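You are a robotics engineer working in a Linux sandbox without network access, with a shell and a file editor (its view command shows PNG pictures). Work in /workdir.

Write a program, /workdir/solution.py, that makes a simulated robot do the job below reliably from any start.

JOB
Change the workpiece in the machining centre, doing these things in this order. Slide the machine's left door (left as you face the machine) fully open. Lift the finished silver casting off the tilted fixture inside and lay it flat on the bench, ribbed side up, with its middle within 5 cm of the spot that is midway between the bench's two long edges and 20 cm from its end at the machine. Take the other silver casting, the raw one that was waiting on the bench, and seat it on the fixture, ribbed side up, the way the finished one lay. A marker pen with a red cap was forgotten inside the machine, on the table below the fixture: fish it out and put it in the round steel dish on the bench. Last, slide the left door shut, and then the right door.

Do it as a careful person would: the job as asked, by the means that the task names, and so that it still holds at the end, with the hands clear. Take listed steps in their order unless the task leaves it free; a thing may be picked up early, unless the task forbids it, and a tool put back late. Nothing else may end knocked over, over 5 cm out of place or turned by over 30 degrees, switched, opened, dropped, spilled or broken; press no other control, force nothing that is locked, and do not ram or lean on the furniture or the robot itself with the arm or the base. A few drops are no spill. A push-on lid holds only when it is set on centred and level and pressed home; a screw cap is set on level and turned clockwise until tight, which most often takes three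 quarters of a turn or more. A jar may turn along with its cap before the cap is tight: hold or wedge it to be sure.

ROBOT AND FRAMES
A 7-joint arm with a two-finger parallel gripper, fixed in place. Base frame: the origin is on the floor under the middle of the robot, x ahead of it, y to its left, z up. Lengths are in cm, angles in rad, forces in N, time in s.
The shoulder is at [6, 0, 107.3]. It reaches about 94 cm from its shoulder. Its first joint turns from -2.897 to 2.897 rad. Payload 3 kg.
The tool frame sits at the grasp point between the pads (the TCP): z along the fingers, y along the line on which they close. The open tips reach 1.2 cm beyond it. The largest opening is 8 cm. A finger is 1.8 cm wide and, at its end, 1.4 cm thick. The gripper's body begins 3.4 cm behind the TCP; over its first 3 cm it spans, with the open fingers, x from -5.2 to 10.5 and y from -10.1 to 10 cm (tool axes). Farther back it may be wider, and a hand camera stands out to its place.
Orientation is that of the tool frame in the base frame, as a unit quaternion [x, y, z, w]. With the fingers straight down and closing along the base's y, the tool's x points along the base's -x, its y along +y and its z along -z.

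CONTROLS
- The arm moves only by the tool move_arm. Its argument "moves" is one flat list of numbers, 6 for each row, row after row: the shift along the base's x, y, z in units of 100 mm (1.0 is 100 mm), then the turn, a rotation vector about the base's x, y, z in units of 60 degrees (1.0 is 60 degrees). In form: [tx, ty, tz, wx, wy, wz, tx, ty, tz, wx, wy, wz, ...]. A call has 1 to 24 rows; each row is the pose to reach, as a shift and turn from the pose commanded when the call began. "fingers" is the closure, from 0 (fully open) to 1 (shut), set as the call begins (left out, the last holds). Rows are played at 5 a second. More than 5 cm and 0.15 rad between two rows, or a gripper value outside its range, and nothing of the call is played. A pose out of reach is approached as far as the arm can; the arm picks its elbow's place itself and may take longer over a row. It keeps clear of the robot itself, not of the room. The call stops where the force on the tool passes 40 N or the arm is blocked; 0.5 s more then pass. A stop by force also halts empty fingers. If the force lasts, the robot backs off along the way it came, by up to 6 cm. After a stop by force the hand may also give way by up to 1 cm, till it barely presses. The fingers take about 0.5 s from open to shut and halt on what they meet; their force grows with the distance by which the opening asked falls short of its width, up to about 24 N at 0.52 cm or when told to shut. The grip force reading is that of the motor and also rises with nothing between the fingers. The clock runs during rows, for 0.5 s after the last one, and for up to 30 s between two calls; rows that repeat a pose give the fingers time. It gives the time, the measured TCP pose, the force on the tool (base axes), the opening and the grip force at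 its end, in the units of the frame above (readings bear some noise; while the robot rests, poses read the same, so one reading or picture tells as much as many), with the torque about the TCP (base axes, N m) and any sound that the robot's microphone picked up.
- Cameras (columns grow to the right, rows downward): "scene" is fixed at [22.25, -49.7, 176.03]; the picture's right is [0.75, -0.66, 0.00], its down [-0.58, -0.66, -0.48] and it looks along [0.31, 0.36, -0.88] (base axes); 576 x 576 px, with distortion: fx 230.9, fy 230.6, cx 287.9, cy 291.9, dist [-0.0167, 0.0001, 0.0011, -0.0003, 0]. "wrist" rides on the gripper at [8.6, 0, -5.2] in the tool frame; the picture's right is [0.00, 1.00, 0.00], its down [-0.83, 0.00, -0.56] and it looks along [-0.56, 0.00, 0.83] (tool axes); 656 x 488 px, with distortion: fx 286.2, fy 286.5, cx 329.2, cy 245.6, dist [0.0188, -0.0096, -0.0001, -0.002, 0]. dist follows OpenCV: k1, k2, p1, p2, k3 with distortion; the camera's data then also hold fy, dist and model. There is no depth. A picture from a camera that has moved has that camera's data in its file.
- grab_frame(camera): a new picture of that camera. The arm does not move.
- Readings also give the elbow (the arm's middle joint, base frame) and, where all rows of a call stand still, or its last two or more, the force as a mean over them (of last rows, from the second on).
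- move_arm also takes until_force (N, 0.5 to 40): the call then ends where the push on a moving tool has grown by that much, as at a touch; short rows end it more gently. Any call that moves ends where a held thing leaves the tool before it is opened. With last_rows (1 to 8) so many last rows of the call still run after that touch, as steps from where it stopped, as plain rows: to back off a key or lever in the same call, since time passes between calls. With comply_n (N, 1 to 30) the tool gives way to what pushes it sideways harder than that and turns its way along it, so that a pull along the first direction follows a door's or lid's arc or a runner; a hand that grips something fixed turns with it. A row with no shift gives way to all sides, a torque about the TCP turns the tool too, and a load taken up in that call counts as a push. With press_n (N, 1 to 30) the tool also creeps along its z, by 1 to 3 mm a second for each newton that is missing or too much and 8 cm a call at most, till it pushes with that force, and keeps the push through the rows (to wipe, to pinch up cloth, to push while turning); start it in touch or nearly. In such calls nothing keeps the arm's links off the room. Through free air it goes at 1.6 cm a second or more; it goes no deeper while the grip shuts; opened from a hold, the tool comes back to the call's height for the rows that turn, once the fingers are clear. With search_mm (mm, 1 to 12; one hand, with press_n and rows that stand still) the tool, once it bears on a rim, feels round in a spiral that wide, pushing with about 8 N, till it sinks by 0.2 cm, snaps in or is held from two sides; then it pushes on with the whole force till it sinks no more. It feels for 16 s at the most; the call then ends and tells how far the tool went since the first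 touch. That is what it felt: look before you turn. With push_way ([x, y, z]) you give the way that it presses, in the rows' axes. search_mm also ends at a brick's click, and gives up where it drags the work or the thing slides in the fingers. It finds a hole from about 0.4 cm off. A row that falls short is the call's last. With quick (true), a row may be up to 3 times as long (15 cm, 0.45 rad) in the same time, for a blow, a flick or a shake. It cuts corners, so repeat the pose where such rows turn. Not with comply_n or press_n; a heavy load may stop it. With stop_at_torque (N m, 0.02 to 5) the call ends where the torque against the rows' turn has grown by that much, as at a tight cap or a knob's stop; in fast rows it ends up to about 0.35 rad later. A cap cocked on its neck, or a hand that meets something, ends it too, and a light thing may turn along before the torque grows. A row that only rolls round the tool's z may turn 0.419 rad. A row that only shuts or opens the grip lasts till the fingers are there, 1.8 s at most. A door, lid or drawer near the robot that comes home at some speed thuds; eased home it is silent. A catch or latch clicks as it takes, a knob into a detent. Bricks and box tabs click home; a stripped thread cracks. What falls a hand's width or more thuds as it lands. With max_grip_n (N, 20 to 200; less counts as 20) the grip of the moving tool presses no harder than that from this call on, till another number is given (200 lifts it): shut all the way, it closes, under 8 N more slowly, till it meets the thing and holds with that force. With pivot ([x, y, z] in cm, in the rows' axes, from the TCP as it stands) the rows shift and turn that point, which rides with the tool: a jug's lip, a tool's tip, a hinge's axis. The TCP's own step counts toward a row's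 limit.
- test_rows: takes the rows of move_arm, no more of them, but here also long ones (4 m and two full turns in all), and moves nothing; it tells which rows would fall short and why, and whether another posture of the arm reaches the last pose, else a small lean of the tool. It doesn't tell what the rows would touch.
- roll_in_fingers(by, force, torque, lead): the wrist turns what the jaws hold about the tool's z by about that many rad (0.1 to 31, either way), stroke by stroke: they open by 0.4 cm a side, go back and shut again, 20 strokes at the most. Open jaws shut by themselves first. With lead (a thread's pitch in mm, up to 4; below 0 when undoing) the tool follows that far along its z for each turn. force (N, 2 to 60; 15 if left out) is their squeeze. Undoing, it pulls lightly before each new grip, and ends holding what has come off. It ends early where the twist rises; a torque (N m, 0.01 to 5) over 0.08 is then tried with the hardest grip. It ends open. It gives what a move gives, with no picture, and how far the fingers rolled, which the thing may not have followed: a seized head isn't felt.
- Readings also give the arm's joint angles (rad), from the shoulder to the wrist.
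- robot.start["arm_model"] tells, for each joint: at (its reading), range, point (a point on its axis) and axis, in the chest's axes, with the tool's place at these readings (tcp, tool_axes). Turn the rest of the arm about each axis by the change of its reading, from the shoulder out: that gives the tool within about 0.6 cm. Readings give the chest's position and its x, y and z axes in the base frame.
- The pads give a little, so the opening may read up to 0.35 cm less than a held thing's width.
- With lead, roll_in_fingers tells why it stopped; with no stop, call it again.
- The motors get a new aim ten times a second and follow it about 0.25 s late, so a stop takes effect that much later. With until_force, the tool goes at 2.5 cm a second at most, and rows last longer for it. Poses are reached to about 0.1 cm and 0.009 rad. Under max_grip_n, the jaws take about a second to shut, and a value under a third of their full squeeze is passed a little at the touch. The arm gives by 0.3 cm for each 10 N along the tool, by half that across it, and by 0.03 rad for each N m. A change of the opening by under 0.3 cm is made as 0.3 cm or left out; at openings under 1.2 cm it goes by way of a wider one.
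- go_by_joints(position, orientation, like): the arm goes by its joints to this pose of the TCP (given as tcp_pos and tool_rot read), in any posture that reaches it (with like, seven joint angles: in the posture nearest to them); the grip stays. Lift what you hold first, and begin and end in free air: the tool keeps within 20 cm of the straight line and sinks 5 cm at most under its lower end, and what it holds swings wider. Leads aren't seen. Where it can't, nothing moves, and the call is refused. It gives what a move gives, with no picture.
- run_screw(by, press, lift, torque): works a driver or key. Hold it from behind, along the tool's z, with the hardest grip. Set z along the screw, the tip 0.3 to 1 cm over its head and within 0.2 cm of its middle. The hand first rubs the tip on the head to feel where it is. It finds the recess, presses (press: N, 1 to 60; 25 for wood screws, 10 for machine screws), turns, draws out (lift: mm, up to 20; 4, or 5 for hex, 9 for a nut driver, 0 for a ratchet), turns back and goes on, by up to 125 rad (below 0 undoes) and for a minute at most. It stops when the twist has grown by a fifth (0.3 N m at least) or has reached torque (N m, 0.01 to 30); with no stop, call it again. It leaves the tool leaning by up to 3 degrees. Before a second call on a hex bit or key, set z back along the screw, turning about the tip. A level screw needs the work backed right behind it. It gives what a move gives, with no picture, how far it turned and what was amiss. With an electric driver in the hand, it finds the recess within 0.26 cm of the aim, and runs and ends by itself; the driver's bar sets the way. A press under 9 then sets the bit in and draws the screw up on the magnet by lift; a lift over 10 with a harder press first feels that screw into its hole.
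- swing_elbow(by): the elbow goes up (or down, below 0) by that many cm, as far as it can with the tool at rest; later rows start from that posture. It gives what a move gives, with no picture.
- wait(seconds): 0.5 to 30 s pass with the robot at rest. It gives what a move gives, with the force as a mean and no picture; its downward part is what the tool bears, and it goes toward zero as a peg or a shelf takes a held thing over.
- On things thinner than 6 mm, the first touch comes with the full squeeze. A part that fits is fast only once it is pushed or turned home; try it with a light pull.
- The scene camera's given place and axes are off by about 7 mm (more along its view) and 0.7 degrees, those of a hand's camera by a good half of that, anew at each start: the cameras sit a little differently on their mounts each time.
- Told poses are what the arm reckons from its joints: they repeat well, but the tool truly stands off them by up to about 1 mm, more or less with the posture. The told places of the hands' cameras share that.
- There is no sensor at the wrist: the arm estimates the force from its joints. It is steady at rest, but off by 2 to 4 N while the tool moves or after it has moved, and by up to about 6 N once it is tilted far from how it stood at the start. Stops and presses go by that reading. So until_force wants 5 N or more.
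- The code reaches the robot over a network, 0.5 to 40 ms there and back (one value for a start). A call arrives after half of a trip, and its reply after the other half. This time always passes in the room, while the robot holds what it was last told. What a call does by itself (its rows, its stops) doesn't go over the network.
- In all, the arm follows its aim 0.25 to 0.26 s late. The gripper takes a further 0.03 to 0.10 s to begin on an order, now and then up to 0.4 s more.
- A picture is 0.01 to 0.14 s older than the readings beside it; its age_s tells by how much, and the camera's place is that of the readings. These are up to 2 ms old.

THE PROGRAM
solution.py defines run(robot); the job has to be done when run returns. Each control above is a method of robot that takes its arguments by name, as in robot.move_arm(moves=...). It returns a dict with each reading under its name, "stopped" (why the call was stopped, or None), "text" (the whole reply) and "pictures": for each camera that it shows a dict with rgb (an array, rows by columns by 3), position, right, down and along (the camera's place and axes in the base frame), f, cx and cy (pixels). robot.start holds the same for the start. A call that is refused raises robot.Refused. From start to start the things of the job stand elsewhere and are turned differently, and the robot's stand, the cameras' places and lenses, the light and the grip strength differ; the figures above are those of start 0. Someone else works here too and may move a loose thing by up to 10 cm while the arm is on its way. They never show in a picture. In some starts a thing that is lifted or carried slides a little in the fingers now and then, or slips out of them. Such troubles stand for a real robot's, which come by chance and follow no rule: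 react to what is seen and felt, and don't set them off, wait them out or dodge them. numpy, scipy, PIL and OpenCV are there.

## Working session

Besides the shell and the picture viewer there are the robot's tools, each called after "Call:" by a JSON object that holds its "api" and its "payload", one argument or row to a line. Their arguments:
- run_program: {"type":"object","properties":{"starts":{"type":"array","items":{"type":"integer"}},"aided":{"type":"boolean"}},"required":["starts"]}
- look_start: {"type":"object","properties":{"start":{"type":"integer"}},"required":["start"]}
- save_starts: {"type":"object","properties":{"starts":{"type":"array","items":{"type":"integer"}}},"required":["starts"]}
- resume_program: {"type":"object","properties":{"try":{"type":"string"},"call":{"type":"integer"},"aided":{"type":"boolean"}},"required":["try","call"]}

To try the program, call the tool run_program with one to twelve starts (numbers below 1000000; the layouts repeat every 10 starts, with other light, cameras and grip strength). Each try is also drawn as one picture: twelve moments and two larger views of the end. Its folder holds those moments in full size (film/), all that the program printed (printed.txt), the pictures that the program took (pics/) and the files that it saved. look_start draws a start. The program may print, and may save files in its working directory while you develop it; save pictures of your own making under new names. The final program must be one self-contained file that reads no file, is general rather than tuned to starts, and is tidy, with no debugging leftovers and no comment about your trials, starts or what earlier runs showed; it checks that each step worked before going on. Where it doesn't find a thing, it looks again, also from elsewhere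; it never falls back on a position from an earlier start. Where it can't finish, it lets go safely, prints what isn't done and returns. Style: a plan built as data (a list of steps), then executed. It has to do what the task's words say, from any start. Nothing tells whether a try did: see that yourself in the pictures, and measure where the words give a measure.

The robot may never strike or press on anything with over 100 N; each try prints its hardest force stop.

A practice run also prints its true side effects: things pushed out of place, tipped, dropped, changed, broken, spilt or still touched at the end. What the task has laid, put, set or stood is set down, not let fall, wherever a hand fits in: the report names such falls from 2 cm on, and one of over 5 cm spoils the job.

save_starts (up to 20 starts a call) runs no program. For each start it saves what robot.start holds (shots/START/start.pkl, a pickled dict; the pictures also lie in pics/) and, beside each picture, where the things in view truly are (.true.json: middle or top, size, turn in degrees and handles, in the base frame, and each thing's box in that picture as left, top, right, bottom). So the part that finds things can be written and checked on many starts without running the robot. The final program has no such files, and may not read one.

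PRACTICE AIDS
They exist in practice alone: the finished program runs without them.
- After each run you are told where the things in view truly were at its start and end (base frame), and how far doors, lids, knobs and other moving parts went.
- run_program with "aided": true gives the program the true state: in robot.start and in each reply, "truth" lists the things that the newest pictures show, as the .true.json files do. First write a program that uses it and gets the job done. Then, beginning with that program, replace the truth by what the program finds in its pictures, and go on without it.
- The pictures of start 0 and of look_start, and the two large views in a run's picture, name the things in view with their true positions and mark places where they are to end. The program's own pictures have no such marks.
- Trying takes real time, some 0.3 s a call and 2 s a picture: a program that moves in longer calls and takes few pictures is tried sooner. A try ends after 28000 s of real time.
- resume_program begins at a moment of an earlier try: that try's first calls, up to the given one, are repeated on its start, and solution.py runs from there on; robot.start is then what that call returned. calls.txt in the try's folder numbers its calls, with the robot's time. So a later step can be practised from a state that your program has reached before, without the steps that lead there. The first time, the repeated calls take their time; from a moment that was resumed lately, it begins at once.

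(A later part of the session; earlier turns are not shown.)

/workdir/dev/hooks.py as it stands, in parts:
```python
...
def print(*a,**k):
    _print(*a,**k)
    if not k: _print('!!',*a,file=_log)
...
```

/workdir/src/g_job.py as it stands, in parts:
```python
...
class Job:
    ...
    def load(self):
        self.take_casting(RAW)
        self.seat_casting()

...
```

```bash
cd /workdir; cat src/d_machine.py src/e_bench.py src/f_arm.py; cat dev/lg.sh dev/res.py dev/lib.py
```

```text
# --------------------------------------------------------------- the machine
# Its frame lies on the floor, midway between the handles of the shut doors,
# with x into the machine and y to the left.

SEAT_TILT = 35.0
SEAT = shift(49.2, 8.05, 125.5) @ turn("z", -90) @ turn("x", SEAT_TILT)
MOUNT_SPREAD = np.array([0.5, 0.5, 0.5, 0.007, 0.007, 0.007])
LEFT, RIGHT = 1, -1
SHUT, OPEN = 0.0, 44.8
HANDLE_RADIUS = 1.1
DOOR_EDGES = [(4.4, -5.8), (4.7, -3.8), (5.6, 9.1)]  # about the handle, y away from the other door
TABLE_TOP = 92.0
PLATE = shift(36.9, 6.0, 100.5) @ turn("y", -SEAT_TILT)
OBSTACLES = [  # boxes: frame, lowest corner, highest corner
    (PLATE, (0, -29, -3), (60, 29, 0)),  # the fixture's plate
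    (PLATE, (1.5, -9.5, 0), (12, 1.5, 21)),  # its front clamp
    (np.eye(4), (27.2, -50, 80), (90, 50, TABLE_TOP - 1)),  # the table
    (np.eye(4), (5, -50, 70), (27.2, 50, 87.5)),  # the way cover
    (np.eye(4), (12.5, -60, 80), (90, -22.8, 134)),  # the rotary drive
    (np.eye(4), (27.2, 36, 80), (90, 60, 134))]  # its tailstock


def machine_under(casting):
    """The machine's frame, given the casting on its fixture."""
    return flat([*casting[:2, 3], 0], heading(casting[:3, 0]) + 90) @ shift(*-SEAT[:2, 3])


def survey(views, machine):
    """Fit the machine's frame and the hand camera's mount to views of the seated casting."""
    def unpack(x):
        for view in views:
            view.corrected(x[:6] * MOUNT_SPREAD)
        askew = twist(np.r_[0, 0, x[6] * 0.05, x[7:9] * 0.003, 0])
        return pose([x[9], x[10], 0]) @ machine @ turn("z", x[11]) @ SEAT @ askew

    def misfit(x):
        casting = unpack(x)
        errors = np.concatenate([view.misfit(casting, m) for view, m in zip(views, measured)])
        return np.r_[np.sign(errors) * np.sqrt(np.log1p((errors / 0.5) ** 2)) / 3, x[:9]]

    x, fits = np.zeros(12), [casting_near(view, machine @ SEAT, 2.5)[0] for view in views]
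    for _ in range(3):
        measured = [view.measure(T, CASTING, 2.0) for view, T in zip(views, fits)]
        x = least_squares(misfit, x).x
        fits = [unpack(x)] * len(views)
    quality = min(view.share(fits[0], m, 0.7) for view, m in zip(views, measured))
    return machine_under(fits[0]), x[:6] * MOUNT_SPREAD, quality


def handle_y(side, slid):
    return side * (6.0 + slid)


def find_door(view, machine, side):
    """How far a door is slid open, and how well the picture bears that out."""
    flank = HANDLE_RADIUS * toward(heading(machine[:3, :3].T @ view.place[:3, 2]) + 90)[:2]
    uprights = [flank, -flank, *[(x, side * y) for x, y in DOOR_EDGES]]
    shape = np.vstack([line((*xy, 121), (*xy, 137), 0.5) for xy in uprights])
    slides = span(SHUT - 1.5, OPEN + 1.5, 0.05)
    scores = view.match(combine(machine, shifts([0], handle_y(side, slides))), shape, 1.5)
    return slides[scores.argmax()], scores.max()


def room_in_machine(points):
    """The least distance from points, given in the machine's frame, to what stands inside it."""
    room = np.inf
    for frame, low, high in OBSTACLES:
        local = apply(inverse(frame), points)
        beyond = np.maximum(np.subtract(low, local), np.subtract(local, high))
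        distance = np.linalg.norm(np.maximum(beyond, 0), axis=1) + np.minimum(beyond.max(axis=1), 0)
        room = min(room, distance.min())
    return room


# ------------------------------------------------- the bench, the dish, the pen
# The bench's frame lies on its top, at the middle of its end at the machine, with x off that end.

BENCH_TOP, BENCH_WIDTH = 72.0, 76.0
BENCH_FROM_MACHINE = shift(-13.0, 66.0, BENCH_TOP)  # the middle of the area searched for it
SPOT = np.array([-20.0, 0.0, HALF_THICKNESS])
DISH_RADIUS, DISH_HEIGHT = 7.45, 4.2
DISH = np.vstack([circle(0, 0, DISH_HEIGHT, DISH_RADIUS, 0.8), circle(0, 0, 1.2, 6.45, 1.6)])
ON_SWARF = (0, 0, DISH_HEIGHT + 0.4)  # where a pen lies on what is in the dish
PEN_LENGTH, PEN_RADIUS, END_RADIUS = 13.5, 0.9, 0.84
CAP_MIDDLE = 4.35  # a pen's frame lies at its middle, with x toward its cap


def patch(along, across):
    return np.array(list(itertools.product(along, across)))


CAP, BARREL = span(2.3, 6.4, 0.82), span(-5.6, 1.5, 1.18)
PEN_PATCHES = [  # 0 for red or 1 for white, weight, places along and across the pen
    (0, 1.0, patch([*CAP, -6.4], (-0.55, 0, 0.55))),
    (0, -0.5, patch(CAP, (-1.35, 1.35))),
    (0, -0.5, patch((-7.2, -5.6, 1.5, 7.2), (-0.4, 0, 0.4))),
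    (1, 0.4, patch(BARREL, (-0.55, 0, 0.55))),
    (1, -0.4, patch(BARREL, (-1.35, 1.35)))]


def find_bench(view, guess):
    """The bench's frame from its end and its two long edges, and the weakest one's score."""
    half = BENCH_WIDTH / 2
    edges = [line((0, -half, 0), (0, half, 0), 2.5), line((0, -half, 0), (-50, -half, 0), 1.7),
             line((0, half, 0), (-50, half, 0), 1.7)]
    for reach, angle, blur in ((16, 8, 3.0), (1.6, 1.0, 1.0)):
        near = span(-reach, reach, reach / 16)
        poses = combine(guess, shifts(near, near), turns("z", span(-angle, angle, angle / 5)))
        guess = poses[view.match(poses, np.vstack(edges), blur).argmax()]
    return guess, min(view.match(guess[None], edge, 1.0)[0] for edge in edges)


def dish_near(view, T):
    """The dish within a centimetre of a pose, and its score."""
    near = span(-1, 1, 0.1)
    poses = combine(T, shifts(near, near))
    scores = view.match(poses, DISH, max(0.7, 0.1 * view.scale(T[:3, 3])))
    return poses[scores.argmax()], scores.max()


def find_dish(view, bench, castings):
    """The dish anywhere on the bench's nearer half, and its score."""
    xs, ys = span(-70, 0, 0.5), span(-BENCH_WIDTH / 2, BENCH_WIDTH / 2, 0.5)
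    poses = combine(bench, shifts(xs, ys))
    scores = (view.match(poses, DISH, 2.0) * away_from(poses, castings)).reshape(len(xs), len(ys))
    return max((dish_near(view, T) for T in poses[peaks(scores, 4)]), key=lambda fit: fit[1])


def room_beside(casting, others, dish):
    """The least distance on the bench from a casting to other castings and to the dish."""
    outline = np.float32(apply(casting, RIM)[:, :2])
    points = [(p, 0.0) for T in others for p in apply(T, RIM[::2])] + [(dish[:3, 3], DISH_RADIUS)]
    return min(-cv2.pointPolygonTest(outline, tuple(p[:2]), True) - r for p, r in points)


def pen_colours(view):
    """How red and how white each pixel is."""
    rgb = cv2.GaussianBlur(view.rgb, (0, 0), 0.8)
    red = (rgb[..., 0] - rgb[..., 1:].max(axis=2)) / (rgb[..., 0] + 15)
    return np.clip(red * 2.5 - 0.25, 0, 1), np.log(rgb.min(axis=2) + 12)


def best_pen(view, poses):
    """The one of the poses at which the picture looks most like the pen, and its score."""
    colours = pen_colours(view)
    middle, along = poses[:, None, :3, 3], poses[:, None, :3, 0]
    across = unit(np.cross(along, middle - view.place[:3, 3]))
    scores = np.zeros((2, len(poses)))
    for colour, weight, places in PEN_PATCHES:
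        pixels = view.project(middle + places[:, :1] * along + places[:, 1:] * across)
        pixels = np.clip(pixels, 0, np.array(view.grey.shape[::-1]) - 1)
        scores[colour] += weight * view.sample(colours[colour], pixels).mean(axis=1)
    total = scores[0] + np.minimum(scores[1], scores[0])
    return poses[total.argmax()], total.max()


def find_pen(view, height):
    """The pen lying level at a height, from the red patches in a picture."""
    red = np.uint8(pen_colours(view)[0] > 0.5) * view.free
    _, _, stats, middles = cv2.connectedComponentsWithStats(red)
    caps = [view.cast(p, height) for p in middles[1:][stats[1:, cv2.CC_STAT_AREA] > 20]]
    if not caps:
        return None, 0.0
    near = span(-1, 1, 0.5)
    T, _ = best_pen(view, combine([pose(cap) for cap in caps], shifts(near, near),
                                  turns("z", span(0, 355, 5)), shift(-CAP_MIDDLE)))
    near = span(-0.6, 0.6, 0.1)
    return best_pen(view, combine(T, shifts(near, near), turns("z", span(-6, 6, 1))))


def pen_in_fingers(view, tool, held):
    """The pen in the grip, which may have swung or slid, from the red end that faces the camera."""
    expected = tool @ held
    axis = expected[:3, 0] * np.sign(expected[:3, 0] @ view.place[:3, 2])
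    red = np.uint8(pen_colours(view)[0] > 0.5)
    red[:, np.abs(np.arange(red.shape[1]) - view.middle[0]) > 130] = 0
    _, size, _, pixel = cv2.minMaxLoc(cv2.distanceTransform(red, cv2.DIST_L2, 5))
    if size < 15 or axis @ unit(tool[:3, 3] - view.place[:3, 3]) < 0.96:
        return expected
    end = apply(view.place, np.append(pixel - view.middle, view.focal[0]) * END_RADIUS / size)
    pinch = expected[:3, 3] + axis * (axis @ (tool - expected)[:3, 3])
    along = unit(pinch - end + axis * max(0, 3 - axis @ (pinch - end)))
    swing = Rotation.from_rotvec(np.cross(axis, along)).as_matrix()
    return pose(end + PEN_LENGTH / 2 * along, swing @ expected[:3, :3])


# ------------------------------------------------------------------- the arm

SHOULDER = np.array([6.0, 0.0, 107.3])
OPENING = 8.0
CAMERA = pose([8.6, 0, -5.2]) @ turn("y", -34.2) @ turn("z", 90)  # in the tool frame
ROWS_PER_CALL, RAMP = 24, 5
FREE_STEP, LOADED_STEP = 4.0, 2.4  # cm a row at most


def bearing(position):
    """The heading of a place as seen from the shoulder."""
    return heading(np.asarray(position) - SHOULDER)


def radius(position):
    return np.linalg.norm((np.asarray(position) - SHOULDER)[:2])


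def lean_and_yaw(T):
    """A tool pose's lean from straight down, and its yaw on the turn that the wrist can make."""
    axis = np.cross([0, 0, -1.0], T[:3, 2]) + 1e-12
    lean = unit(axis) * math.acos(np.clip(-T[2, 2], -1, 1))
    yaw = heading(Rotation.from_rotvec(-lean).apply(-T[:3, 0]))
    return lean, bearing(T[:3, 3]) + 43 - wrap(bearing(T[:3, 3]) - yaw + 43)


def wrist_turn(T):
    """About what the last joint reads at a pose, in degrees."""
    return bearing(T[:3, 3]) - lean_and_yaw(T)[1]


def stretch(T):
    """Distance from the shoulder to the wrist; the arm is straight at 71.9 cm."""
    joint = apply(T, [0, 0, -20.7]) - SHOULDER
    along = joint @ T[:3, 2]
    return math.hypot(along, math.sqrt(joint @ joint - along ** 2) - 8.8)


def reachable(T):
    return stretch(T) < 71.1 and -192 < wrist_turn(T) < 100


def viewpoint(eye, target, roll=0.0):
    """The tool pose that shows a target, above the fingers, to a camera at eye."""
    ray = unit(np.asarray(target, float) - eye)
    T = hand([0, 0, 0], heading(ray), math.degrees(math.acos(-ray[2])) - 24)
    T = twist(np.r_[0, 0, 0, ray * math.radians(roll)]) @ T
    return pose(eye - apply(T, CAMERA[:3, 3])) @ T


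def between(A, B, t):
    """The pose a share t of the way from A to B."""
    (lean_a, yaw_a), (lean_b, yaw_b) = lean_and_yaw(A), lean_and_yaw(B)
    place, lean = A[:3, 3] + t * (B[:3, 3] - A[:3, 3]), lean_a + t * (lean_b - lean_a)
    return twist(np.r_[place, lean]) @ hand([0, 0, 0], yaw_a + t * (yaw_b - yaw_a))


def rows_needed(A, B, step):
    """How many rows lead from A to B at step cm, and a like turn, a row."""
    angle = 8 * math.radians(gap(A, between(A, B, 1 / 8))[1])
    return max(gap(A, B)[0] / step, angle / min(0.125, 0.04 * step))


def eased(count):
    """Shares of a way, row by row, that start and end slowly."""
    speeds = np.minimum(1, np.minimum(np.arange(1, count + 1), np.arange(count, 0, -1)) / RAMP)
    return np.cumsum(speeds) / speeds.sum()


class Arm:
    """The robot's controls, in poses."""

    def __init__(self, robot):
        self.robot = robot
        self.reading = robot.start
        self.mount_error = np.zeros(6)
        self.top_step = FREE_STEP

    @property
    def tool(self):
        return pose(self.reading["tcp_pos"], Rotation.from_quat(self.reading["tool_rot"]).as_matrix())

    @property
    def jaws(self):
        return self.reading["gripper_width"]

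    @property
    def squeezes(self):
        return self.jaws > 0.6 and self.reading["grasp_force"] > 8

    def play(self, rows, **options):
        start, moves = self.tool, []
        for T in rows:
            moves += [*(T[:3, 3] - start[:3, 3]) / 10, *rotation_between(start, T) * 3 / math.pi]
        self.reading = self.robot.move_arm(moves=[float(v) for v in moves], **options)
        return self.reading["stopped"]

    def move(self, target, step=4.0):
        """Move smoothly through free air and check that the hand got there."""
        step = min(step, self.top_step)
        calls = math.ceil(rows_needed(self.tool, target, step) / (ROWS_PER_CALL - RAMP) + 1e-6)
        for left in range(calls, 0, -1):
            start, end = self.tool, between(self.tool, target, 1 / left)
            count = min(math.ceil(rows_needed(start, end, step)) + RAMP - 1, ROWS_PER_CALL)
            stopped = self.play([between(start, end, t) for t in eased(count)])
            distance, angle = gap(self.tool, end)
            if stopped or distance > 1.8 or angle > 5:
                raise StepFailed(stopped or "the arm fell short of a pose")

    def feel(self, target, force, step=0.4):
        """Move slowly, up to a touch. Tells whether there was one."""
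        start = self.tool
        count = int(np.clip(math.ceil(rows_needed(start, target, step)), 1, ROWS_PER_CALL))
        rows = [between(start, target, (i + 1) / count) for i in range(count)]
        return bool(self.play(rows, until_force=force))

    def set_jaws(self, width):
        self.reading = self.robot.move_arm(moves=[0.0] * 18, fingers=float(1 - width / OPENING))
        return self.jaws

    def rest(self):
        self.reading = self.robot.wait(seconds=0.5)

    def look(self):
        """A picture from the hand's camera, with the arm at rest."""
        self.rest()
        picture = self.robot.grab_frame(camera="wrist")["pictures"]["wrist"]
        return View(picture, self.jaws).corrected(self.mount_error)

    def look_from(self, T):
        self.move(T)
        return self.look()

    def raise_elbow(self):
        self.reading = self.robot.swing_elbow(by=30)

#!/bin/bash
# lg.sh run [from [to]] : log without waits/pictures/joints
awk -v a="${2:-0}" -v b="${3:-9999}" '/^  #/{n=substr($1,2)+0} n>=a && n<=b' /workdir/runs/$1/log.txt | grep -v -E '^  #[0-9]+ (wait|picture|swing)' | sed -E 's/ q \[[^]]*\] el \[[^]]*\]//; s/ q \[[^]]*\]//; s/move_ //; s/, / /g; s/ +/ /g' | cut -c1-150
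# res.py run first [last]: writes dev/r.py to resume at PLAN[first]
import sys,pickle,base64
run,k=sys.argv[1],int(sys.argv[2]); last=int(sys.argv[3]) if len(sys.argv)>3 else 99
b=open('/workdir/runs/%s/state%d.pkl'%(run,k),'rb').read()
import re
call=[int(l.split()[-1]) for l in open('/workdir/runs/%s/log.txt'%run) if l.startswith('==')]
st=pickle.loads(b)
open('/workdir/dev/r.py','w').write('import base64\nSTATE=_pk.loads(base64.b64decode(%r)); CALL0=%d\nPLAN=PLAN[%d:%d]\n'%(base64.b64encode(b),st['_call'],k,last+1))
print('resume at call',st['_call'])
import pickle,sys,glob,json,time
for f in sorted(glob.glob('/workdir/src/[a-z]_*.py')): exec(compile(open(f).read(),f,'exec'))
np.set_printoptions(precision=2,suppress=True,linewidth=170)
L=lambda f:pickle.load(open('/workdir/runs/'+f+'.pkl','rb'))
def six(D): return np.r_[D[:3,3],np.degrees(rotation_between(np.eye(4),D))]
CAL=pickle.load(open('/workdir/dev/cal.pkl','rb'))
def MF(r):
    c=L(r+'/w005')['truth']['timing cover casting']['centre']
    return flat([c[0],c[1],0],-45)@shift(-49.2,-8.05)
def V(r,i):
    p=L(r+'/w%03d'%i); return View(p,p['width']).corrected(CAL[r][1] if r in CAL else p['mount'])
def ortho(v,T,half,ppc):
    g=(np.arange(int(2*half*ppc))+0.5)/ppc-half
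    X,Y=np.meshgrid(g,-g); P=apply(T,np.dstack([X,Y,0*X]))
    return v.sample(v.rgb,v.project(P))
def show(S,name='a'): cv2.imwrite('/workdir/v/%s.png'%name,np.clip(S,0,255)[:,:,::-1].astype(np.uint8))
```

Call:
{"api": "run_program", "payload": {
  "starts": [0,1,2,3],
  "aided": true
}}

```text
start 0: the program ran to its end; ended at 439 s after 228 calls; force stops 0; side effects: none; picture: runs/017_start0/film.png
truly, at the start (base frame, cm): left machine door middle [62.4, 6.0, 145.3], slid to 0.0 (shut 0.0, open 44.8); timing cover casting middle [78.7, -37.9, 125.5], turned -135.0 degrees; robot bench top [36.4, 105.0, 72.0], turned -135.0 degrees; raw timing cover middle [19.1, 70.1, 73.5], turned -135.0 degrees; fixture seat top [79.3, -38.6, 124.3], turned -135.0 degrees; marker pen middle [57.6, -32.3, 92.9], turned 45.0 degrees; chip dish middle [47.4, 34.6, 74.1], turned -135.0 degrees; right machine door middle [-8.3, -64.7, 145.3], slid to 44.8 (shut 0.0, open 44.8); front fixture clamp middle [61.1, -30.6, 117.7], turned to 72.0 degrees (shut 0.0, open 72.0)
truly, at the end (base frame, cm): left machine door middle [62.4, 6.0, 145.3], slid to -0.0 (shut 0.0, open 44.8); timing cover casting middle [60.8, 61.0, 73.5], turned -81.0 degrees; raw timing cover middle [78.7, -37.9, 125.5], turned -135.0 degrees; fixture seat top [79.3, -38.6, 124.3], turned -135.0 degrees; marker pen middle [47.3, 34.5, 76.2], turned -45.0 degrees; chip dish middle [47.4, 34.6, 74.1], turned -135.0 degrees; right machine door middle [23.4, -33.0, 145.3], slid to 0.0 (shut 0.0, open 44.8)
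truly, parts that move: left machine door slides from 0 (shut) to 448 (open) mm: 0 at the start, 0 to 448 on the way, -0 at the end; right machine door slides from 0 (shut) to 448 (open) mm: 448 at the start, -0 to 448 on the way, 0 at the end; front fixture clamp turns from 0 (shut) to 72 (open) degrees: 72 at the start, 72 to 72 on the way, 72 at the end; front piston rod slides from 0 (shut) to 13 (open) mm: 13.3 at the start, 13.3 to 13.3 on the way, 13.3 at the end; right fixture clamp turns from 0 (shut) to 72 (open) degrees: 72 at the start, 72 to 72 on the way, 72 at the end; tilting fixture turns from 0 (shut) to 35 (open) degrees: 35 at the start, 35 to 35 on the way, 35 at the end; left fixture clamp turns from 0 (shut) to 72 (open) degrees: 72 at the start, 72 to 72 on the way, 72 at the end; right piston rod slides from 0 (shut) to 13 (open) mm: 13.3 at the start, 13.3 to 13.3 on the way, 13.3 at the end
The job is done.

start 1: the program ran to its end; ended at 404 s after 203 calls; force stops 0; side effects: none; picture: runs/017_start1/film.png
truly, at the start (base frame, cm): left machine door middle [62.4, 6.0, 145.3], slid to 0.0 (shut 0.0, open 44.8); timing cover casting middle [78.7, -37.9, 125.5], turned -135.0 degrees; robot bench top [36.4, 105.0, 72.0], turned -135.0 degrees; raw timing cover middle [26.0, 75.8, 73.5], turned -49.0 degrees; fixture seat top [79.3, -38.6, 124.3], turned -135.0 degrees; marker pen middle [55.6, -36.8, 92.9], turned -2.0 degrees; chip dish middle [47.4, 34.6, 74.1], turned -135.0 degrees; right machine door middle [-8.3, -64.7, 145.3], slid to 44.8 (shut 0.0, open 44.8)
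truly, at the end (base frame, cm): left machine door middle [62.4, 6.0, 145.3], slid to -0.0 (shut 0.0, open 44.8); timing cover casting middle [61.0, 60.8, 73.5], turned -78.0 degrees; robot bench top [36.4, 105.0, 72.0], turned -135.0 degrees; raw timing cover middle [78.7, -37.9, 125.5], turned -135.0 degrees; fixture seat top [79.3, -38.6, 124.3], turned -135.0 degrees; marker pen middle [47.4, 34.6, 76.3], turned -44.0 degrees; chip dish middle [47.4, 34.6, 74.1], turned -135.0 degrees; right machine door middle [23.4, -33.0, 145.3], slid to -0.0 (shut 0.0, open 44.8)
truly, parts that move: left machine door slides from 0 (shut) to 448 (open) mm: 0 at the start, 0 to 448 on the way, -0 at the end; right machine door slides from 0 (shut) to 448 (open) mm: 448 at the start, -0 to 448 on the way, -0 at the end; front fixture clamp turns from 0 (shut) to 72 (open) degrees: 72 at the start, 72 to 72 on the way, 72 at the end; front piston rod slides from 0 (shut) to 13 (open) mm: 13.3 at the start, 13.3 to 13.3 on the way, 13.3 at the end; right fixture clamp turns from 0 (shut) to 72 (open) degrees: 72 at the start, 72 to 72 on the way, 72 at the end; tilting fixture turns from 0 (shut) to 35 (open) degrees: 35 at the start, 35 to 35 on the way, 35 at the end; left fixture clamp turns from 0 (shut) to 72 (open) degrees: 72 at the start, 72 to 72 on the way, 72 at the end; right piston rod slides from 0 (shut) to 13 (open) mm: 13.3 at the start, 13.3 to 13.3 on the way, 13.3 at the end
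The job is done.

start 2: the program ran to its end; ended at 424 s after 221 calls; force stops 4, the hardest at 40 N; side effects: none; picture: runs/017_start2/film.png
truly, at the start (base frame, cm): left machine door middle [62.4, 13.1, 145.3], slid to 0.0 (shut 0.0, open 44.8); timing cover casting middle [78.7, -30.8, 125.5], turned -135.0 degrees; robot bench top [36.4, 112.1, 72.0], turned -135.0 degrees; raw timing cover middle [24.2, 80.7, 73.5], turned 39.0 degrees; fixture seat top [79.3, -31.5, 124.3], turned -135.0 degrees; marker pen middle [61.9, -24.0, 92.9], turned -86.0 degrees; chip dish middle [47.4, 41.7, 74.1], turned -135.0 degrees; right machine door middle [-8.3, -57.6, 145.3], slid to 44.8 (shut 0.0, open 44.8)
truly, at the end (base frame, cm): left machine door middle [62.4, 13.1, 145.3], slid to -0.0 (shut 0.0, open 44.8); timing cover casting middle [60.0, 67.1, 73.5], turned -73.0 degrees; raw timing cover middle [78.7, -30.8, 125.5], turned -135.0 degrees; fixture seat top [79.3, -31.5, 124.3], turned -135.0 degrees; marker pen middle [47.4, 41.9, 76.4], turned -45.0 degrees; chip dish middle [47.4, 41.7, 74.1], turned -135.0 degrees; right machine door middle [-8.3, -57.6, 145.3], slid to 44.8 (shut 0.0, open 44.8)
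truly, parts that move: left machine door slides from 0 (shut) to 448 (open) mm: 0 at the start, 0 to 448 on the way, -0 at the end; right machine door slides from 0 (shut) to 448 (open) mm: 448 at the start, 448 to 448 on the way, 448 at the end; front fixture clamp turns from 0 (shut) to 72 (open) degrees: 72 at the start, 72 to 72 on the way, 72 at the end; front piston rod slides from 0 (shut) to 13 (open) mm: 13.3 at the start, 13.3 to 13.3 on the way, 13.3 at the end; right fixture clamp turns from 0 (shut) to 72 (open) degrees: 72 at the start, 72 to 72 on the way, 72 at the end; tilting fixture turns from 0 (shut) to 35 (open) degrees: 35 at the start, 35 to 35 on the way, 35 at the end; left fixture clamp turns from 0 (shut) to 72 (open) degrees: 72 at the start, 72 to 72 on the way, 72 at the end; right piston rod slides from 0 (shut) to 13 (open) mm: 13.3 at the start, 13.3 to 13.3 on the way, 13.3 at the end
Trouble with 'open the left door': stopped in row 13: the force on the tool passed its limit at 40 N (the readings are from after the stop); the commanded pose is now the measured one
Trouble with 'shut the left door': stopped in row 9: the force on the tool passed its limit at 40 N (the readings are from after the stop); the commanded pose is now the measured one
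Trouble with 'shut the left door': stopped in row 6: the force on the tool passed its limit at 40 N (the readings are from after the stop); the commanded pose is now the measured one
Trouble with 'shut the right door': the arm fell short of a pose
Trouble with 'shut the right door': the arm fell short of a pose
Trouble with 'shut the right door': the arm fell short of a pose
Trouble with 'shut the right door': the arm fell short of a pose
Trouble with 'shut the right door': the arm fell short of a pose
Not done: shut the right door.

start 3: the program ran to its end; ended at 412 s after 198 calls; force stops 0; side effects: none; picture: runs/017_start3/film.png
truly, at the start (base frame, cm): left machine door middle [62.4, 13.1, 145.3], slid to 0.0 (shut 0.0, open 44.8); timing cover casting middle [78.7, -30.8, 125.5], turned -135.0 degrees; robot bench top [36.4, 112.1, 72.0], turned -135.0 degrees; raw timing cover middle [21.9, 80.5, 73.5], turned 52.0 degrees; fixture seat top [79.3, -31.5, 124.3], turned -135.0 degrees; marker pen middle [59.4, -22.8, 92.9], turned 93.0 degrees; chip dish middle [47.4, 41.7, 74.1], turned -135.0 degrees; right machine door middle [-8.3, -57.6, 145.3], slid to 44.8 (shut 0.0, open 44.8)
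truly, at the end (base frame, cm): left machine door middle [62.4, 13.1, 145.3], slid to -0.0 (shut 0.0, open 44.8); timing cover casting middle [60.2, 67.5, 73.5], turned -74.0 degrees; raw timing cover middle [78.7, -30.8, 125.5], turned -135.0 degrees; fixture seat top [79.3, -31.5, 124.3], turned -135.0 degrees; chip dish middle [47.4, 41.7, 74.1], turned -135.0 degrees; right machine door middle [23.4, -25.9, 145.3], slid to -0.0 (shut 0.0, open 44.8)
truly, parts that move: left machine door slides from 0 (shut) to 448 (open) mm: 0 at the start, 0 to 448 on the way, -0 at the end; right machine door slides from 0 (shut) to 448 (open) mm: 448 at the start, -0 to 448 on the way, -0 at the end; front fixture clamp turns from 0 (shut) to 72 (open) degrees: 72 at the start, 72 to 72 on the way, 72 at the end; front piston rod slides from 0 (shut) to 13 (open) mm: 13.3 at the start, 13.3 to 13.3 on the way, 13.3 at the end; right fixture clamp turns from 0 (shut) to 72 (open) degrees: 72 at the start, 72 to 72 on the way, 72 at the end; tilting fixture turns from 0 (shut) to 35 (open) degrees: 35 at the start, 35 to 35 on the way, 35 at the end; left fixture clamp turns from 0 (shut) to 72 (open) degrees: 72 at the start, 72 to 72 on the way, 72 at the end; right piston rod slides from 0 (shut) to 13 (open) mm: 13.3 at the start, 13.3 to 13.3 on the way, 13.3 at the end
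The job is done.
```

```bash
cd /workdir; grep -n "==" runs/017_start2/log.txt; sed -n '/== open the left/,/== find the bench/p' runs/017_start2/log.txt | grep -v -E 'wait|picture' | cut -c1-200; sed -n '/== shut the left/,$p' runs/017_start2/log.txt | grep -v -E 'wait |picture' | cut -c1-200 | head -70
```

```text
1:== find the machine | call 0
20:== open the left door | call 15
51:== find the bench, the raw casting and the dish | call 41
59:== lay the finished casting on the bench | call 44
116:== seat the raw casting on the fixture | call 80
198:== put the pen in the dish | call 133
259:== shut the left door | call 172
305:== shut the right door | call 211
== open the left door | call 15
  #16 move_ t=28.9 [34.08, 11.74, 140.26] F [-0.3, 2.2, 1.0] w 8.0 0.0 q [ 0.4 -0.8  0.3  2.1 -0.7  1.6  1.3] el [-32. -38. 135.]  
    > find_door -0.35 | 0.60
  #19 move_ t=31.3 [34.05, 11.73, 140.26] F [-0.1, 3.8, 0.5] w 5.5 0.1 q [ 0.4 -0.8  0.3  2.1 -0.7  1.6  1.3] el [-32. -38. 135.]  
  #20 move_ t=33.0 [36.37, 8.99, 140.77] F [1.3, 2.8, 1.6] w 5.5 0.1 q [ 0.4 -0.9  0.3  2.3 -0.9  1.5  1.3] el [-33. -39. 134.]  
  #21 move_ t=35.6 [42.72, 2.41, 136.45] F [-1.9, 1.9, 1.7] w 5.5 0.0 q [ 0.4 -0.9  0.1  2.4 -1.   1.3  1.4] el [-32. -39. 134.]  
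  #22 move_ t=36.9 [42.67, 2.35, 136.46] F [-3.1, 0.0, 1.5] w 2.18 40.0 q [ 0.4 -0.9  0.1  2.4 -1.   1.3  1.4] el [-32. -39. 134.]  
  #23 move_ t=40.0 [49.56, 9.28, 136.47] F [2.7, 5.8, 0.8] w 2.18 40.1 q [ 0.4 -0.6  0.1  2.2 -1.   1.2  1.4] el [-29. -33. 138.] row 13: the force on the tool passed it 
!! Trouble with 'open the left door': stopped in row 13: the force on the tool passed its limit at 40 N (the readings are from after the stop); the commanded pose is now the measured one
  #25 move_ t=42.1 [49.51, 9.17, 136.48] F [0.7, 3.3, -0.1] w 3.68 0.0 q [ 0.4 -0.6  0.1  2.2 -1.   1.2  1.4] el [-29. -33. 138.]  
  #26 move_ t=44.8 [42.54, 14.8, 141.0] F [0.6, 1.5, -0.1] w 3.68 0.1 q [ 0.4 -0.7  0.3  2.1 -0.9  1.4  1.4] el [-31. -34. 137.]  
  #27 move_ t=46.6 [39.51, 16.98, 140.21] F [1.6, 0.6, -0.1] w 3.68 0.0 q [ 0.5 -0.7  0.3  2.1 -0.7  1.5  1.3] el [-30. -34. 137.]  
    > find_door 9.40 | 0.56
  #30 move_ t=49.0 [39.51, 16.95, 140.24] F [1.5, 0.5, 0.5] w 5.48 0.1 q [ 0.5 -0.7  0.3  2.1 -0.7  1.5  1.3] el [-30. -34. 137.]  
  #31 move_ t=50.7 [42.46, 14.83, 140.68] F [0.2, 3.4, 0.4] w 5.48 0.1 q [ 0.4 -0.7  0.3  2.2 -0.9  1.4  1.4] el [-31. -35. 137.]  
  #32 move_ t=53.0 [49.68, 9.28, 136.51] F [1.3, 2.5, 0.5] w 5.48 0.0 q [ 0.4 -0.6  0.1  2.2 -1.1  1.1  1.4] el [-29. -33. 138.]  
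  #33 move_ t=54.4 [49.65, 9.24, 136.52] F [-0.7, 0.9, 1.8] w 2.18 39.9 q [ 0.4 -0.6  0.1  2.2 -1.1  1.1  1.4] el [-29. -33. 138.]  
  #34 move_ t=58.9 [61.7, 21.21, 136.54] F [-9.5, -3.4, 1.0] w 2.18 40.0 q [ 0.4 -0.2  0.1  1.9 -1.   1.   1.4] el [-25. -20. 140.]  
  #35 move_ t=63.4 [74.14, 33.45, 136.58] F [-6.1, -2.9, 1.3] w 2.18 40.0 q [ 0.4  0.3  0.2  1.4 -1.   0.8  1.2] el [-20.  -7. 136.]  
  #36 move_ t=68.0 [74.88, 34.16, 136.57] F [-3.2, -1.1, 3.3] w 2.18 39.9 q [ 0.4  0.3  0.2  1.3 -1.   0.8  1.1] el [-19.  -6. 135.] row 20: the force on the tool changed b 
  #37 move_ t=69.7 [74.88, 34.16, 136.57] F [0.5, 1.2, 3.3] w 5.48 0.0 q [ 0.4  0.3  0.2  1.3 -1.   0.8  1.1] el [-19.  -6. 135.]  
  #38 move_ t=71.8 [66.0, 35.31, 140.65] F [-0.2, 1.8, 0.7] w 5.48 0.0 q [ 0.5  0.1  0.2  1.5 -1.   0.9  1.2] el [-22. -12. 138.]  
  #39 move_ t=73.6 [62.27, 35.84, 140.27] F [-0.9, 1.9, 0.1] w 5.48 0.1 q [ 0.5  0.   0.2  1.5 -0.8  1.   1. ] el [-23. -13. 138.]  
    > find_door 44.85 | 0.59
== find the bench, the raw casting and the dish | call 41
== shut the left door | call 172
  #173 move_ t=345.4 [42.4, 48.67, 111.99] F [-1.2, 1.8, -2.4] w 2.76 0.0 q [ 2.   0.3 -1.2  1.7  0.3  1.3  0.5] el [-33. -10. 136.]  
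  #174 swing t=346.5 [42.47, 48.77, 112.09] F [0.2, -1.1, -1.1] w 2.76 0.1 q [ 1.8  0.3 -1.   1.7  0.2  1.3  0.5] el [-31. -10. 137.]  
  #175 move_ t=349.8 [62.17, 35.78, 140.24] F [0.0, 0.8, 2.2] w 2.76 0.1 q [ 1.9  0.1 -1.3  1.5 -0.6  1.   1. ] el [-26. -12. 138.]  
    > find_door 44.80 | 0.54
  #178 move_ t=352.2 [62.15, 35.81, 140.21] F [-0.1, 1.3, 2.4] w 5.48 0.2 q [ 1.9  0.1 -1.3  1.5 -0.6  1.   1. ] el [-26. -12. 138.]  
  #179 move_ t=353.9 [65.73, 35.35, 140.76] F [-1.9, 2.6, 3.1] w 5.48 0.1 q [ 1.8  0.2 -1.3  1.5 -0.7  0.8  1.1] el [-27. -11. 138.]  
  #180 move_ t=356.5 [74.8, 34.19, 136.51] F [-0.1, 4.2, 2.6] w 5.48 0.0 q [ 1.3  0.5 -1.1  1.4 -0.4  0.6  0.9] el [-27.  -3. 134.]  
  #181 move_ t=357.8 [74.8, 34.18, 136.49] F [2.3, 3.8, 3.1] w 2.18 39.9 q [ 1.3  0.5 -1.1  1.4 -0.4  0.6  0.9] el [-27.  -3. 134.]  
  #182 move_ t=360.0 [71.04, 30.43, 136.45] F [-1.8, 0.5, 1.5] w 2.18 39.8 q [ 1.6  0.3 -1.3  1.6 -0.6  0.6  1. ] el [-28.  -8. 137.] row 9: the force on the tool passed its 
!! Trouble with 'shut the left door': stopped in row 9: the force on the tool passed its limit at 40 N (the readings are from after the stop); the commanded pose is now the measured one
  #184 move_ t=362.4 [71.03, 30.54, 136.45] F [1.3, 1.3, 3.4] w 3.68 0.0 q [ 1.6  0.3 -1.3  1.6 -0.6  0.6  1. ] el [-28.  -8. 137.]  
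  #185 move_ t=365.1 [62.28, 32.19, 140.79] F [1.0, 1.5, 0.6] w 3.68 0.1 q [ 2.4  0.3 -1.9  1.7 -0.7  0.8  1.1] el [-30. -15. 139.]  
  #186 move_ t=366.9 [58.51, 33.05, 140.29] F [-1.7, 1.7, 1.3] w 3.68 0.0 q [ 2.5  0.3 -2.   1.6 -0.4  1.   0.9] el [-31. -16. 138.]  
    > find_door 39.50 | 0.55
  #189 move_ t=369.2 [58.49, 33.08, 140.3] F [-1.2, 1.7, 2.0] w 5.48 0.0 q [ 2.5  0.3 -2.   1.6 -0.4  1.   0.9] el [-31. -16. 138.]  
  #190 move_ t=371.0 [62.03, 32.35, 140.73] F [-1.1, 2.2, 1.6] w 5.48 0.1 q [ 2.3  0.3 -1.9  1.7 -0.6  0.7  1.1] el [-32. -14. 138.]  
  #191 move_ t=373.5 [71.05, 30.46, 136.54] F [1.8, 3.4, 0.6] w 5.48 0.1 q [ 1.7  0.4 -1.3  1.6 -0.5  0.6  1. ] el [-28.  -8. 136.]  
  #192 move_ t=374.8 [71.03, 30.43, 136.53] F [0.6, 2.1, 1.3] w 2.18 39.6 q [ 1.7  0.4 -1.3  1.6 -0.5  0.6  1. ] el [-28.  -8. 136.]  
  #193 move_ t=376.4 [69.78, 29.22, 136.53] F [-0.1, 2.5, 0.9] w 2.18 40.0 q [ 1.8  0.3 -1.5  1.6 -0.6  0.6  1.1] el [-28. -10. 137.] row 6: the force on the tool passed its 
!! Trouble with 'shut the left door': stopped in row 6: the force on the tool passed its limit at 40 N (the readings are from after the stop); the commanded pose is now the measured one
  #195 move_ t=378.7 [69.82, 29.29, 136.51] F [0.2, 2.1, 2.5] w 3.68 0.1 q [ 1.8  0.3 -1.5  1.6 -0.6  0.6  1.1] el [-28. -10. 137.]  
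  #196 move_ t=381.5 [60.89, 31.19, 140.83] F [-0.9, 2.4, 1.7] w 3.68 0.1 q [ 2.4  0.4 -2.   1.7 -0.6  0.7  1. ] el [-33. -15. 138.]  
  #197 move_ t=383.2 [57.42, 32.1, 140.28] F [0.2, 0.8, 0.2] w 3.68 0.1 q [ 2.5  0.4 -2.1  1.7 -0.4  1.   0.9] el [-33. -16. 138.]  
    > find_door 37.80 | 0.56
  #200 move_ t=385.6 [57.43, 32.11, 140.26] F [0.2, 1.0, 0.1] w 5.48 0.0 q [ 2.5  0.4 -2.   1.7 -0.4  1.   0.9] el [-33. -16. 138.]  
  #201 move_ t=387.3 [60.92, 31.37, 140.73] F [0.2, 4.5, 0.7] w 5.48 0.2 q [ 2.4  0.4 -2.   1.7 -0.5  0.7  1. ] el [-34. -15. 138.]  
  #202 move_ t=389.8 [69.78, 29.34, 136.51] F [1.0, 1.3, 3.2] w 5.48 0.2 q [ 1.8  0.3 -1.5  1.6 -0.5  0.6  1. ] el [-29.  -9. 137.]  
  #203 move_ t=390.7 [69.76, 29.24, 136.49] F [0.5, 1.6, 3.1] w 2.68 4.6 q [ 1.8  0.3 -1.5  1.6 -0.6  0.6  1. ] el [-29.  -9. 137.] row 1: the force on the tool passed its 
  #204 move_ t=395.4 [56.64, 17.01, 136.48] F [4.0, 15.4, -0.3] w 2.36 6.0 q [ 2.5  0.7 -2.3  2.1 -0.3  0.7  1. ] el [-40. -19. 135.]  
  #205 move_ t=401.1 [43.72, 3.2, 136.53] F [4.5, 12.9, -1.1] w 2.34 5.0 q [ 2.2  1.4 -2.4  2.4  0.4  0.8  0.4] el [-53. -13. 120.]  
  #206 move_ t=406.2 [42.67, 2.19, 136.56] F [18.7, 9.6, 4.9] w 2.46 9.4 q [ 2.2  1.4 -2.5  2.5  0.3  0.8  0.4] el [-53. -13. 119.]  
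  #207 move_ t=408.8 [42.77, 2.24, 136.53] F [0.9, 2.2, 1.0] w 5.54 0.2 q [ 2.2  1.4 -2.4  2.5  0.3  0.8  0.4] el [-53. -13. 119.]  
  #208 move_ t=410.9 [35.78, 8.31, 140.69] F [0.9, 3.1, 0.2] w 5.54 0.0 q [ 2.2  1.6 -2.6  2.3  0.4  1.1  0.4] el [-55. -13. 114.]  
  #209 move_ t=412.6 [33.6, 11.41, 140.24] F [3.2, 0.3, 1.3] w 5.54 0.0 q [ 2.2  1.5 -2.6  2.2  0.4  1.4  0.3] el [-54. -13. 116.]  
    > find_door -0.25 | 0.55
== shut the right door | call 211
  #212 move_ t=415.6 [26.81, -0.31, 142.79] F [1.7, -0.6, -1.1] w 5.54 0.0 q [ 2.   1.2 -2.9  2.   0.3  1.9 -0.2] el [-49. -12. 126.]  
!! Trouble with 'shut the right door': the arm fell short of a pose
  #214 move_ t=417.5 [26.88, -0.34, 142.78] F [0.6, -0.8, -1.0] w 5.54 0.1 q [ 2.   1.2 -2.9  2.   0.3  1.9 -0.2] el [-48. -12. 126.]  
!! Trouble with 'shut the right door': the arm fell short of a pose
  #216 move_ t=419.3 [26.92, -0.54, 142.78] F [0.8, 1.4, -0.7] w 5.54 0.0 q [ 2.   1.2 -2.9  2.   0.3  1.9 -0.2] el [-48. -12. 126.]  
!! Trouble with 'shut the right door': the arm fell short of a pose
  #218 move_ t=421.0 [26.92, -0.62, 142.86] F [0.2, 0.8, -0.1] w 5.54 0.1 q [ 2.   1.2 -2.9  2.   0.3  1.9 -0.3] el [-48. -11. 126.]  
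!! Trouble with 'shut the right door': the arm fell short of a pose
  #220 move_ t=422.8 [26.91, -0.63, 142.86] F [0.4, 0.2, -0.9] w 5.54 0.1 q [ 2.   1.2 -2.9  2.   0.3  1.9 -0.3] el [-48. -11. 127.]  
!! Trouble with 'shut the right door': the arm fell short of a pose
!! Not done: shut the right door.
```

View /workdir/runs/017_start2/film.png

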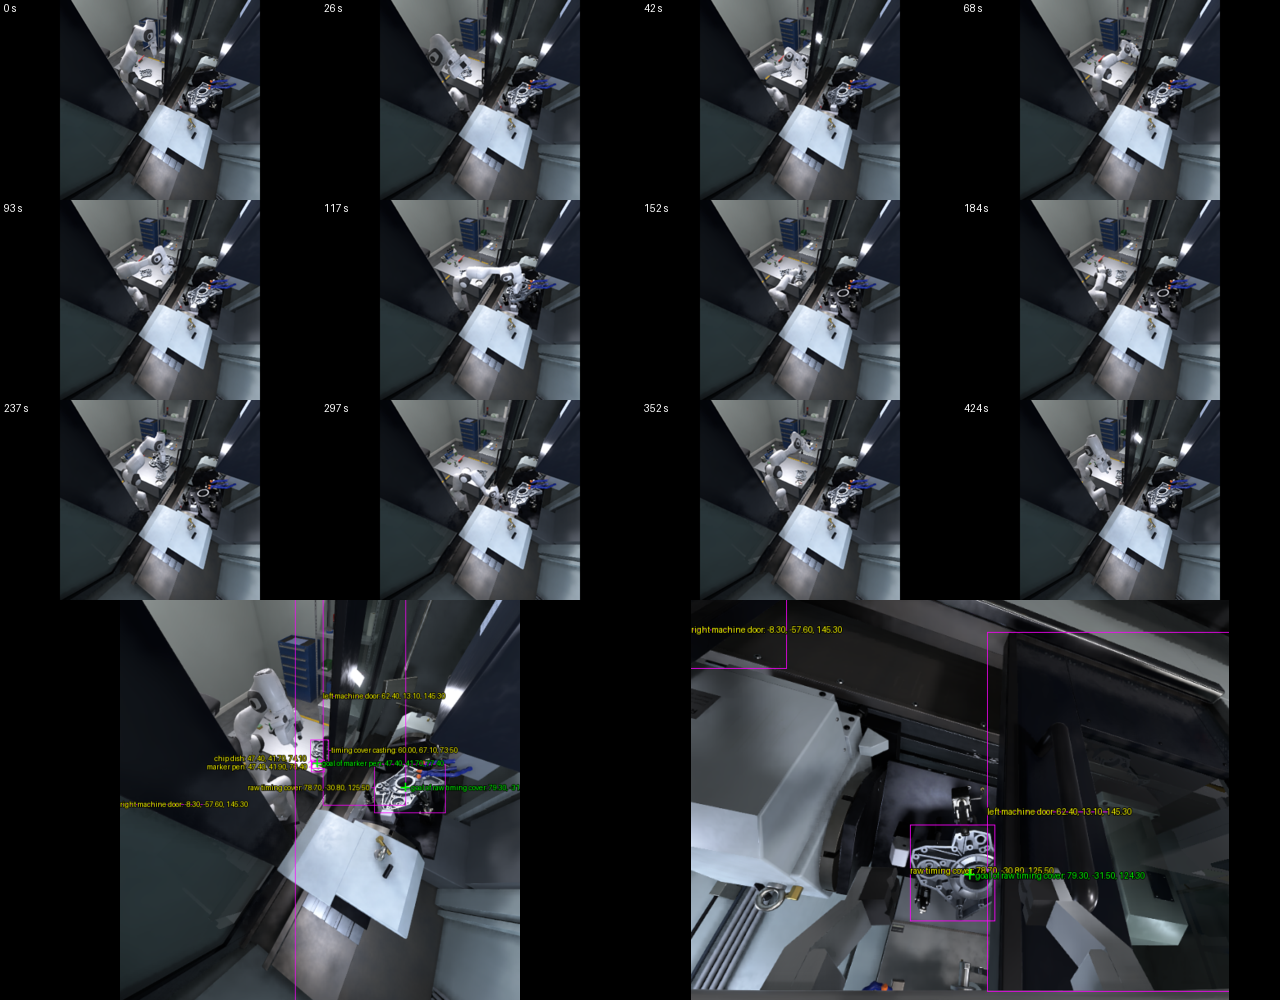

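```bash
cd /workdir; for s in 0 2 3; do echo "--- $s"; grep -E '==|swing' runs/017_start$s/log.txt | sed -E 's/F \[[^]]*\]//' | cut -c1-150; done; grep -h -E "held:|==" runs/017_start*/log.txt | grep -v -E "find|door|pen"; python3 - <<'E'
import pickle
s=pickle.load(open('/workdir/shots/0/start.pkl','rb'))
print(s['arm_model'])
E
```

```text
--- 0
== find the machine | call 0
== open the left door | call 15
== find the bench, the raw casting and the dish | call 31
== lay the finished casting on the bench | call 34
  #38 swing t=72.7 [45.25, 15.32, 135.02]  w 2.6 0.1 q [ 0.6 -0.3 -0.2  1.7 -0.1  1.8 -2.7] el [-28. -20. 140.]  
  #58 swing t=116.0 [41.65, 41.42, 111.96]  w 1.3 24.3 q [ 0.8 -0.   0.1  2.   0.   1.2 -2.3] el [-30.  -9. 139.]  
== seat the raw casting on the fixture | call 70
  #72 swing t=144.9 [41.65, 41.42, 112.03]  w 2.62 0.0 q [ 1.2 -0.  -0.3  2.  -0.   1.2  0. ] el [-29.  -9. 139.]  
  #92 swing t=184.1 [45.26, 15.28, 134.99]  w 1.28 24.2 q [ 0.9 -0.4 -0.4  1.7 -0.2  1.8 -2.6] el [-25. -21. 139.]  
== put the pen in the dish | call 111
  #177 swing t=335.9 [45.22, 15.24, 135.0]  w 1.61 23.3 q [ 0.3 -0.3  0.   1.7  0.   1.8 -0. ] el [-31. -19. 140.]  
== shut the left door | call 192
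  #194 swing t=362.4 [41.56, 41.41, 111.97]  w 2.79 0.0 q [ 1.9 -0.1 -1.   2.  -0.1  1.2  0.6] el [-28.  -9. 139.]  
== shut the right door | call 210
  #212 swing t=403.4 [20.6, -18.05, 144.94]  w 5.5 0.0 q [-0.7 -0.7 -0.1  1.6 -0.1  2.2 -0.2] el [-42. -19. 137.]  
--- 2
== find the machine | call 0
== open the left door | call 15
== find the bench, the raw casting and the dish | call 41
== lay the finished casting on the bench | call 44
  #48 swing t=89.7 [45.89, 22.53, 135.03]  w 2.58 0.1 q [ 0.6 -0.2 -0.1  1.6 -0.   1.8 -2.7] el [-23. -21. 140.]  
  #68 swing t=133.8 [42.47, 48.67, 111.93]  w 1.24 39.5 q [ 0.8  0.2  0.2  1.7 -0.   1.2 -2.3] el [-25.  -9. 137.]  
== seat the raw casting on the fixture | call 80
  #112 swing t=232.4 [42.38, 48.74, 112.02]  w 1.28 40.1 q [ 1.1  0.2 -0.2  1.7  0.   1.2  0.4] el [-27.  -9. 137.]  
  #114 swing t=237.8 [45.79, 22.54, 135.1]  w 1.28 40.2 q [ 1.  -0.2 -0.4  1.6 -0.1  1.8  0.6] el [-21. -22. 140.]  
== put the pen in the dish | call 133
  #157 swing t=319.2 [45.78, 22.49, 134.96]  w 1.58 40.4 q [ 1.2 -0.3 -0.6  1.6 -0.2  1.8  0.1] el [-19. -22. 140.]  
== shut the left door | call 172
  #174 swing t=346.5 [42.47, 48.77, 112.09]  w 2.76 0.1 q [ 1.8  0.3 -1.   1.7  0.2  1.3  0.5] el [-31. -10. 137.]  
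== shut the right door | call 211
--- 3
== find the machine | call 0
== open the left door | call 15
== find the bench, the raw casting and the dish | call 31
== lay the finished casting on the bench | call 34
  #38 swing t=76.4 [45.03, 22.23, 134.98]  w 2.58 0.1 q [ 1.  -0.3 -0.4  1.6 -0.1  1.8 -2.6] el [-20. -22. 140.]  
  #58 swing t=120.3 [41.57, 48.44, 111.97]  w 1.26 30.3 q [ 1.2  0.1 -0.3  1.8  0.   1.2 -2.4] el [-27.  -9. 138.]  
== seat the raw casting on the fixture | call 70
  #103 swing t=220.0 [41.66, 48.33, 111.9]  w 1.26 30.2 q [ 1.6  0.2 -0.7  1.8  0.1  1.2  0.4] el [-29. -10. 137.]  
  #105 swing t=225.5 [45.22, 22.3, 135.07]  w 1.26 29.7 q [ 1.2 -0.3 -0.6  1.6 -0.2  1.8  0.6] el [-19. -22. 140.]  
== put the pen in the dish | call 124
  #147 swing t=307.4 [45.24, 22.32, 135.01]  w 1.6 29.9 q [ 1.2 -0.3 -0.6  1.6 -0.2  1.8  0.1] el [-19. -22. 140.]  
== shut the left door | call 162
  #164 swing t=335.4 [41.58, 48.4, 112.0]  w 2.79 0.1 q [ 1.8  0.2 -1.   1.8  0.2  1.2  0.6] el [-30. -10. 137.]  
== shut the right door | call 180
  #182 swing t=376.9 [20.53, -11.0, 145.02]  w 5.49 0.2 q [-0.1 -0.8 -0.2  1.7 -0.2  2.3  0. ] el [-36. -34. 135.]  
== lay the finished casting on the bench | call 34
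    held: tcp in casting [ 2.58 -1.33  0.94] [-0.83 -2.21 -1.37]
    held: tcp in casting [ 2.6  -1.35  0.99] [-0.52 -1.   -1.01]
== seat the raw casting on the fixture | call 70
    held: tcp in casting [ 2.57 -1.42  0.95] [-0.29 -0.13 -2.13]
    held: tcp in casting [ 2.63 -1.47  0.93] [-0.25  0.71 -2.26]
    held: tcp in casting [ 2.57 -1.46  0.94] [-0.52 -0.79 -3.78]
    held: tcp in casting [ 2.56 -1.46  0.94] [-0.54 -0.75 -3.92]
    held: tcp in casting [ 2.56 -1.45  0.97] [-0.79 -1.01 -4.24]
== lay the finished casting on the bench | call 34
    held: tcp in casting [ 2.48 -1.35  0.91] [-0.41 -1.6  -1.51]
    held: tcp in casting [ 2.46 -1.58  1.14] [-0.26  1.22 -4.86]
== seat the raw casting on the fixture | call 70
    held: tcp in casting [ 2.45 -1.36  0.93] [-0.14  0.25 -0.73]
    held: tcp in casting [ 2.44 -1.54  1.11] [-0.11  1.14 -4.15]
    held: tcp in casting [ 2.38 -1.8   1.49] [-1.06 -1.43 -8.87]
    held: tcp in casting [ 2.38 -1.84  1.47] [-1.11 -1.46 -8.9 ]
    held: tcp in casting [ 2.39 -1.85  1.45] [-1.26 -1.95 -9.1 ]
== lay the finished casting on the bench | call 44
    held: tcp in casting [ 2.55 -1.43  1.06] [-0.3  -0.24  0.15]
    held: tcp in casting [ 2.46 -1.64  1.24] [-0.39  0.04 -3.13]
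== seat the raw casting on the fixture | call 80
    held: tcp in casting [ 2.54 -1.34  1.07] [ 0.    0.09 -0.64]
    held: tcp in casting [ 2.56 -1.4   1.01] [ 0.12 -0.47 -0.72]
    held: tcp in casting [ 2.6  -1.41  1.05] [ 0.08 -0.48 -0.88]
    held: tcp in casting [ 2.57 -1.44  1.06] [ 0.06 -0.49 -0.91]
    held: tcp in casting [ 2.59 -1.42  1.03] [ 0.02 -0.3  -0.92]
== lay the finished casting on the bench | call 34
    held: tcp in casting [ 2.5  -1.4   0.94] [-0.57 -1.17 -1.17]
    held: tcp in casting [ 2.49 -1.52  1.07] [-0.4  -0.3  -3.24]
== seat the raw casting on the fixture | call 70
    held: tcp in casting [ 2.58 -1.38  0.94] [ 0.14 -0.26  0.25]
    held: tcp in casting [ 2.55 -1.61  1.11] [ 0.3  -1.49 -3.26]
    held: tcp in casting [ 2.59 -1.65  1.13] [ 0.43 -0.7  -3.74]
    held: tcp in casting [ 2.55 -1.61  1.15] [ 0.44 -0.67 -3.78]
    held: tcp in casting [ 2.6  -1.62  1.13] [ 0.69 -0.25 -3.78]
{'at': [-0.21502, -0.48258, -0.16162, 1.56905, -0.0843, 2.04867, -0.39724], 'range': [[-2.86234, 2.86234], [-1.72788, 1.72788], [-2.86234, 2.86234], [0.10472, 3.03687], [-2.86234, 2.86234], [-0.57596, 3.12414], [-3.64774, 2.07694]], 'point': [[6.0, 0.0, 0.0], [6.0, 0.0, 0.0], [-8.33, 3.13, 27.99], [-1.56, 0.29, 31.77], [26.13, -12.08, 56.72], [26.13, -12.08, 56.72], [34.25, -15.48, 46.01]], 'axis': [[0.0, 0.0, 1.0], [0.2133, 0.977, 0.0], [-0.4534, 0.099, 0.8858], [0.3497, 0.9339, 0.0747], [0.819, -0.3435, 0.4596], [0.3868, 0.9222, -0.0001], [-0.0004, 0.0001, -1.0]], 'slides': [False, False, False, False, False, False, False], 'tcp': [34.24, -15.48, 36.01], 'tool_axes': [[-1.0, -0.0002, 0.0004], [-0.0002, 1.0, 0.0001], [-0.0004, 0.0001, -1.0]]}
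```

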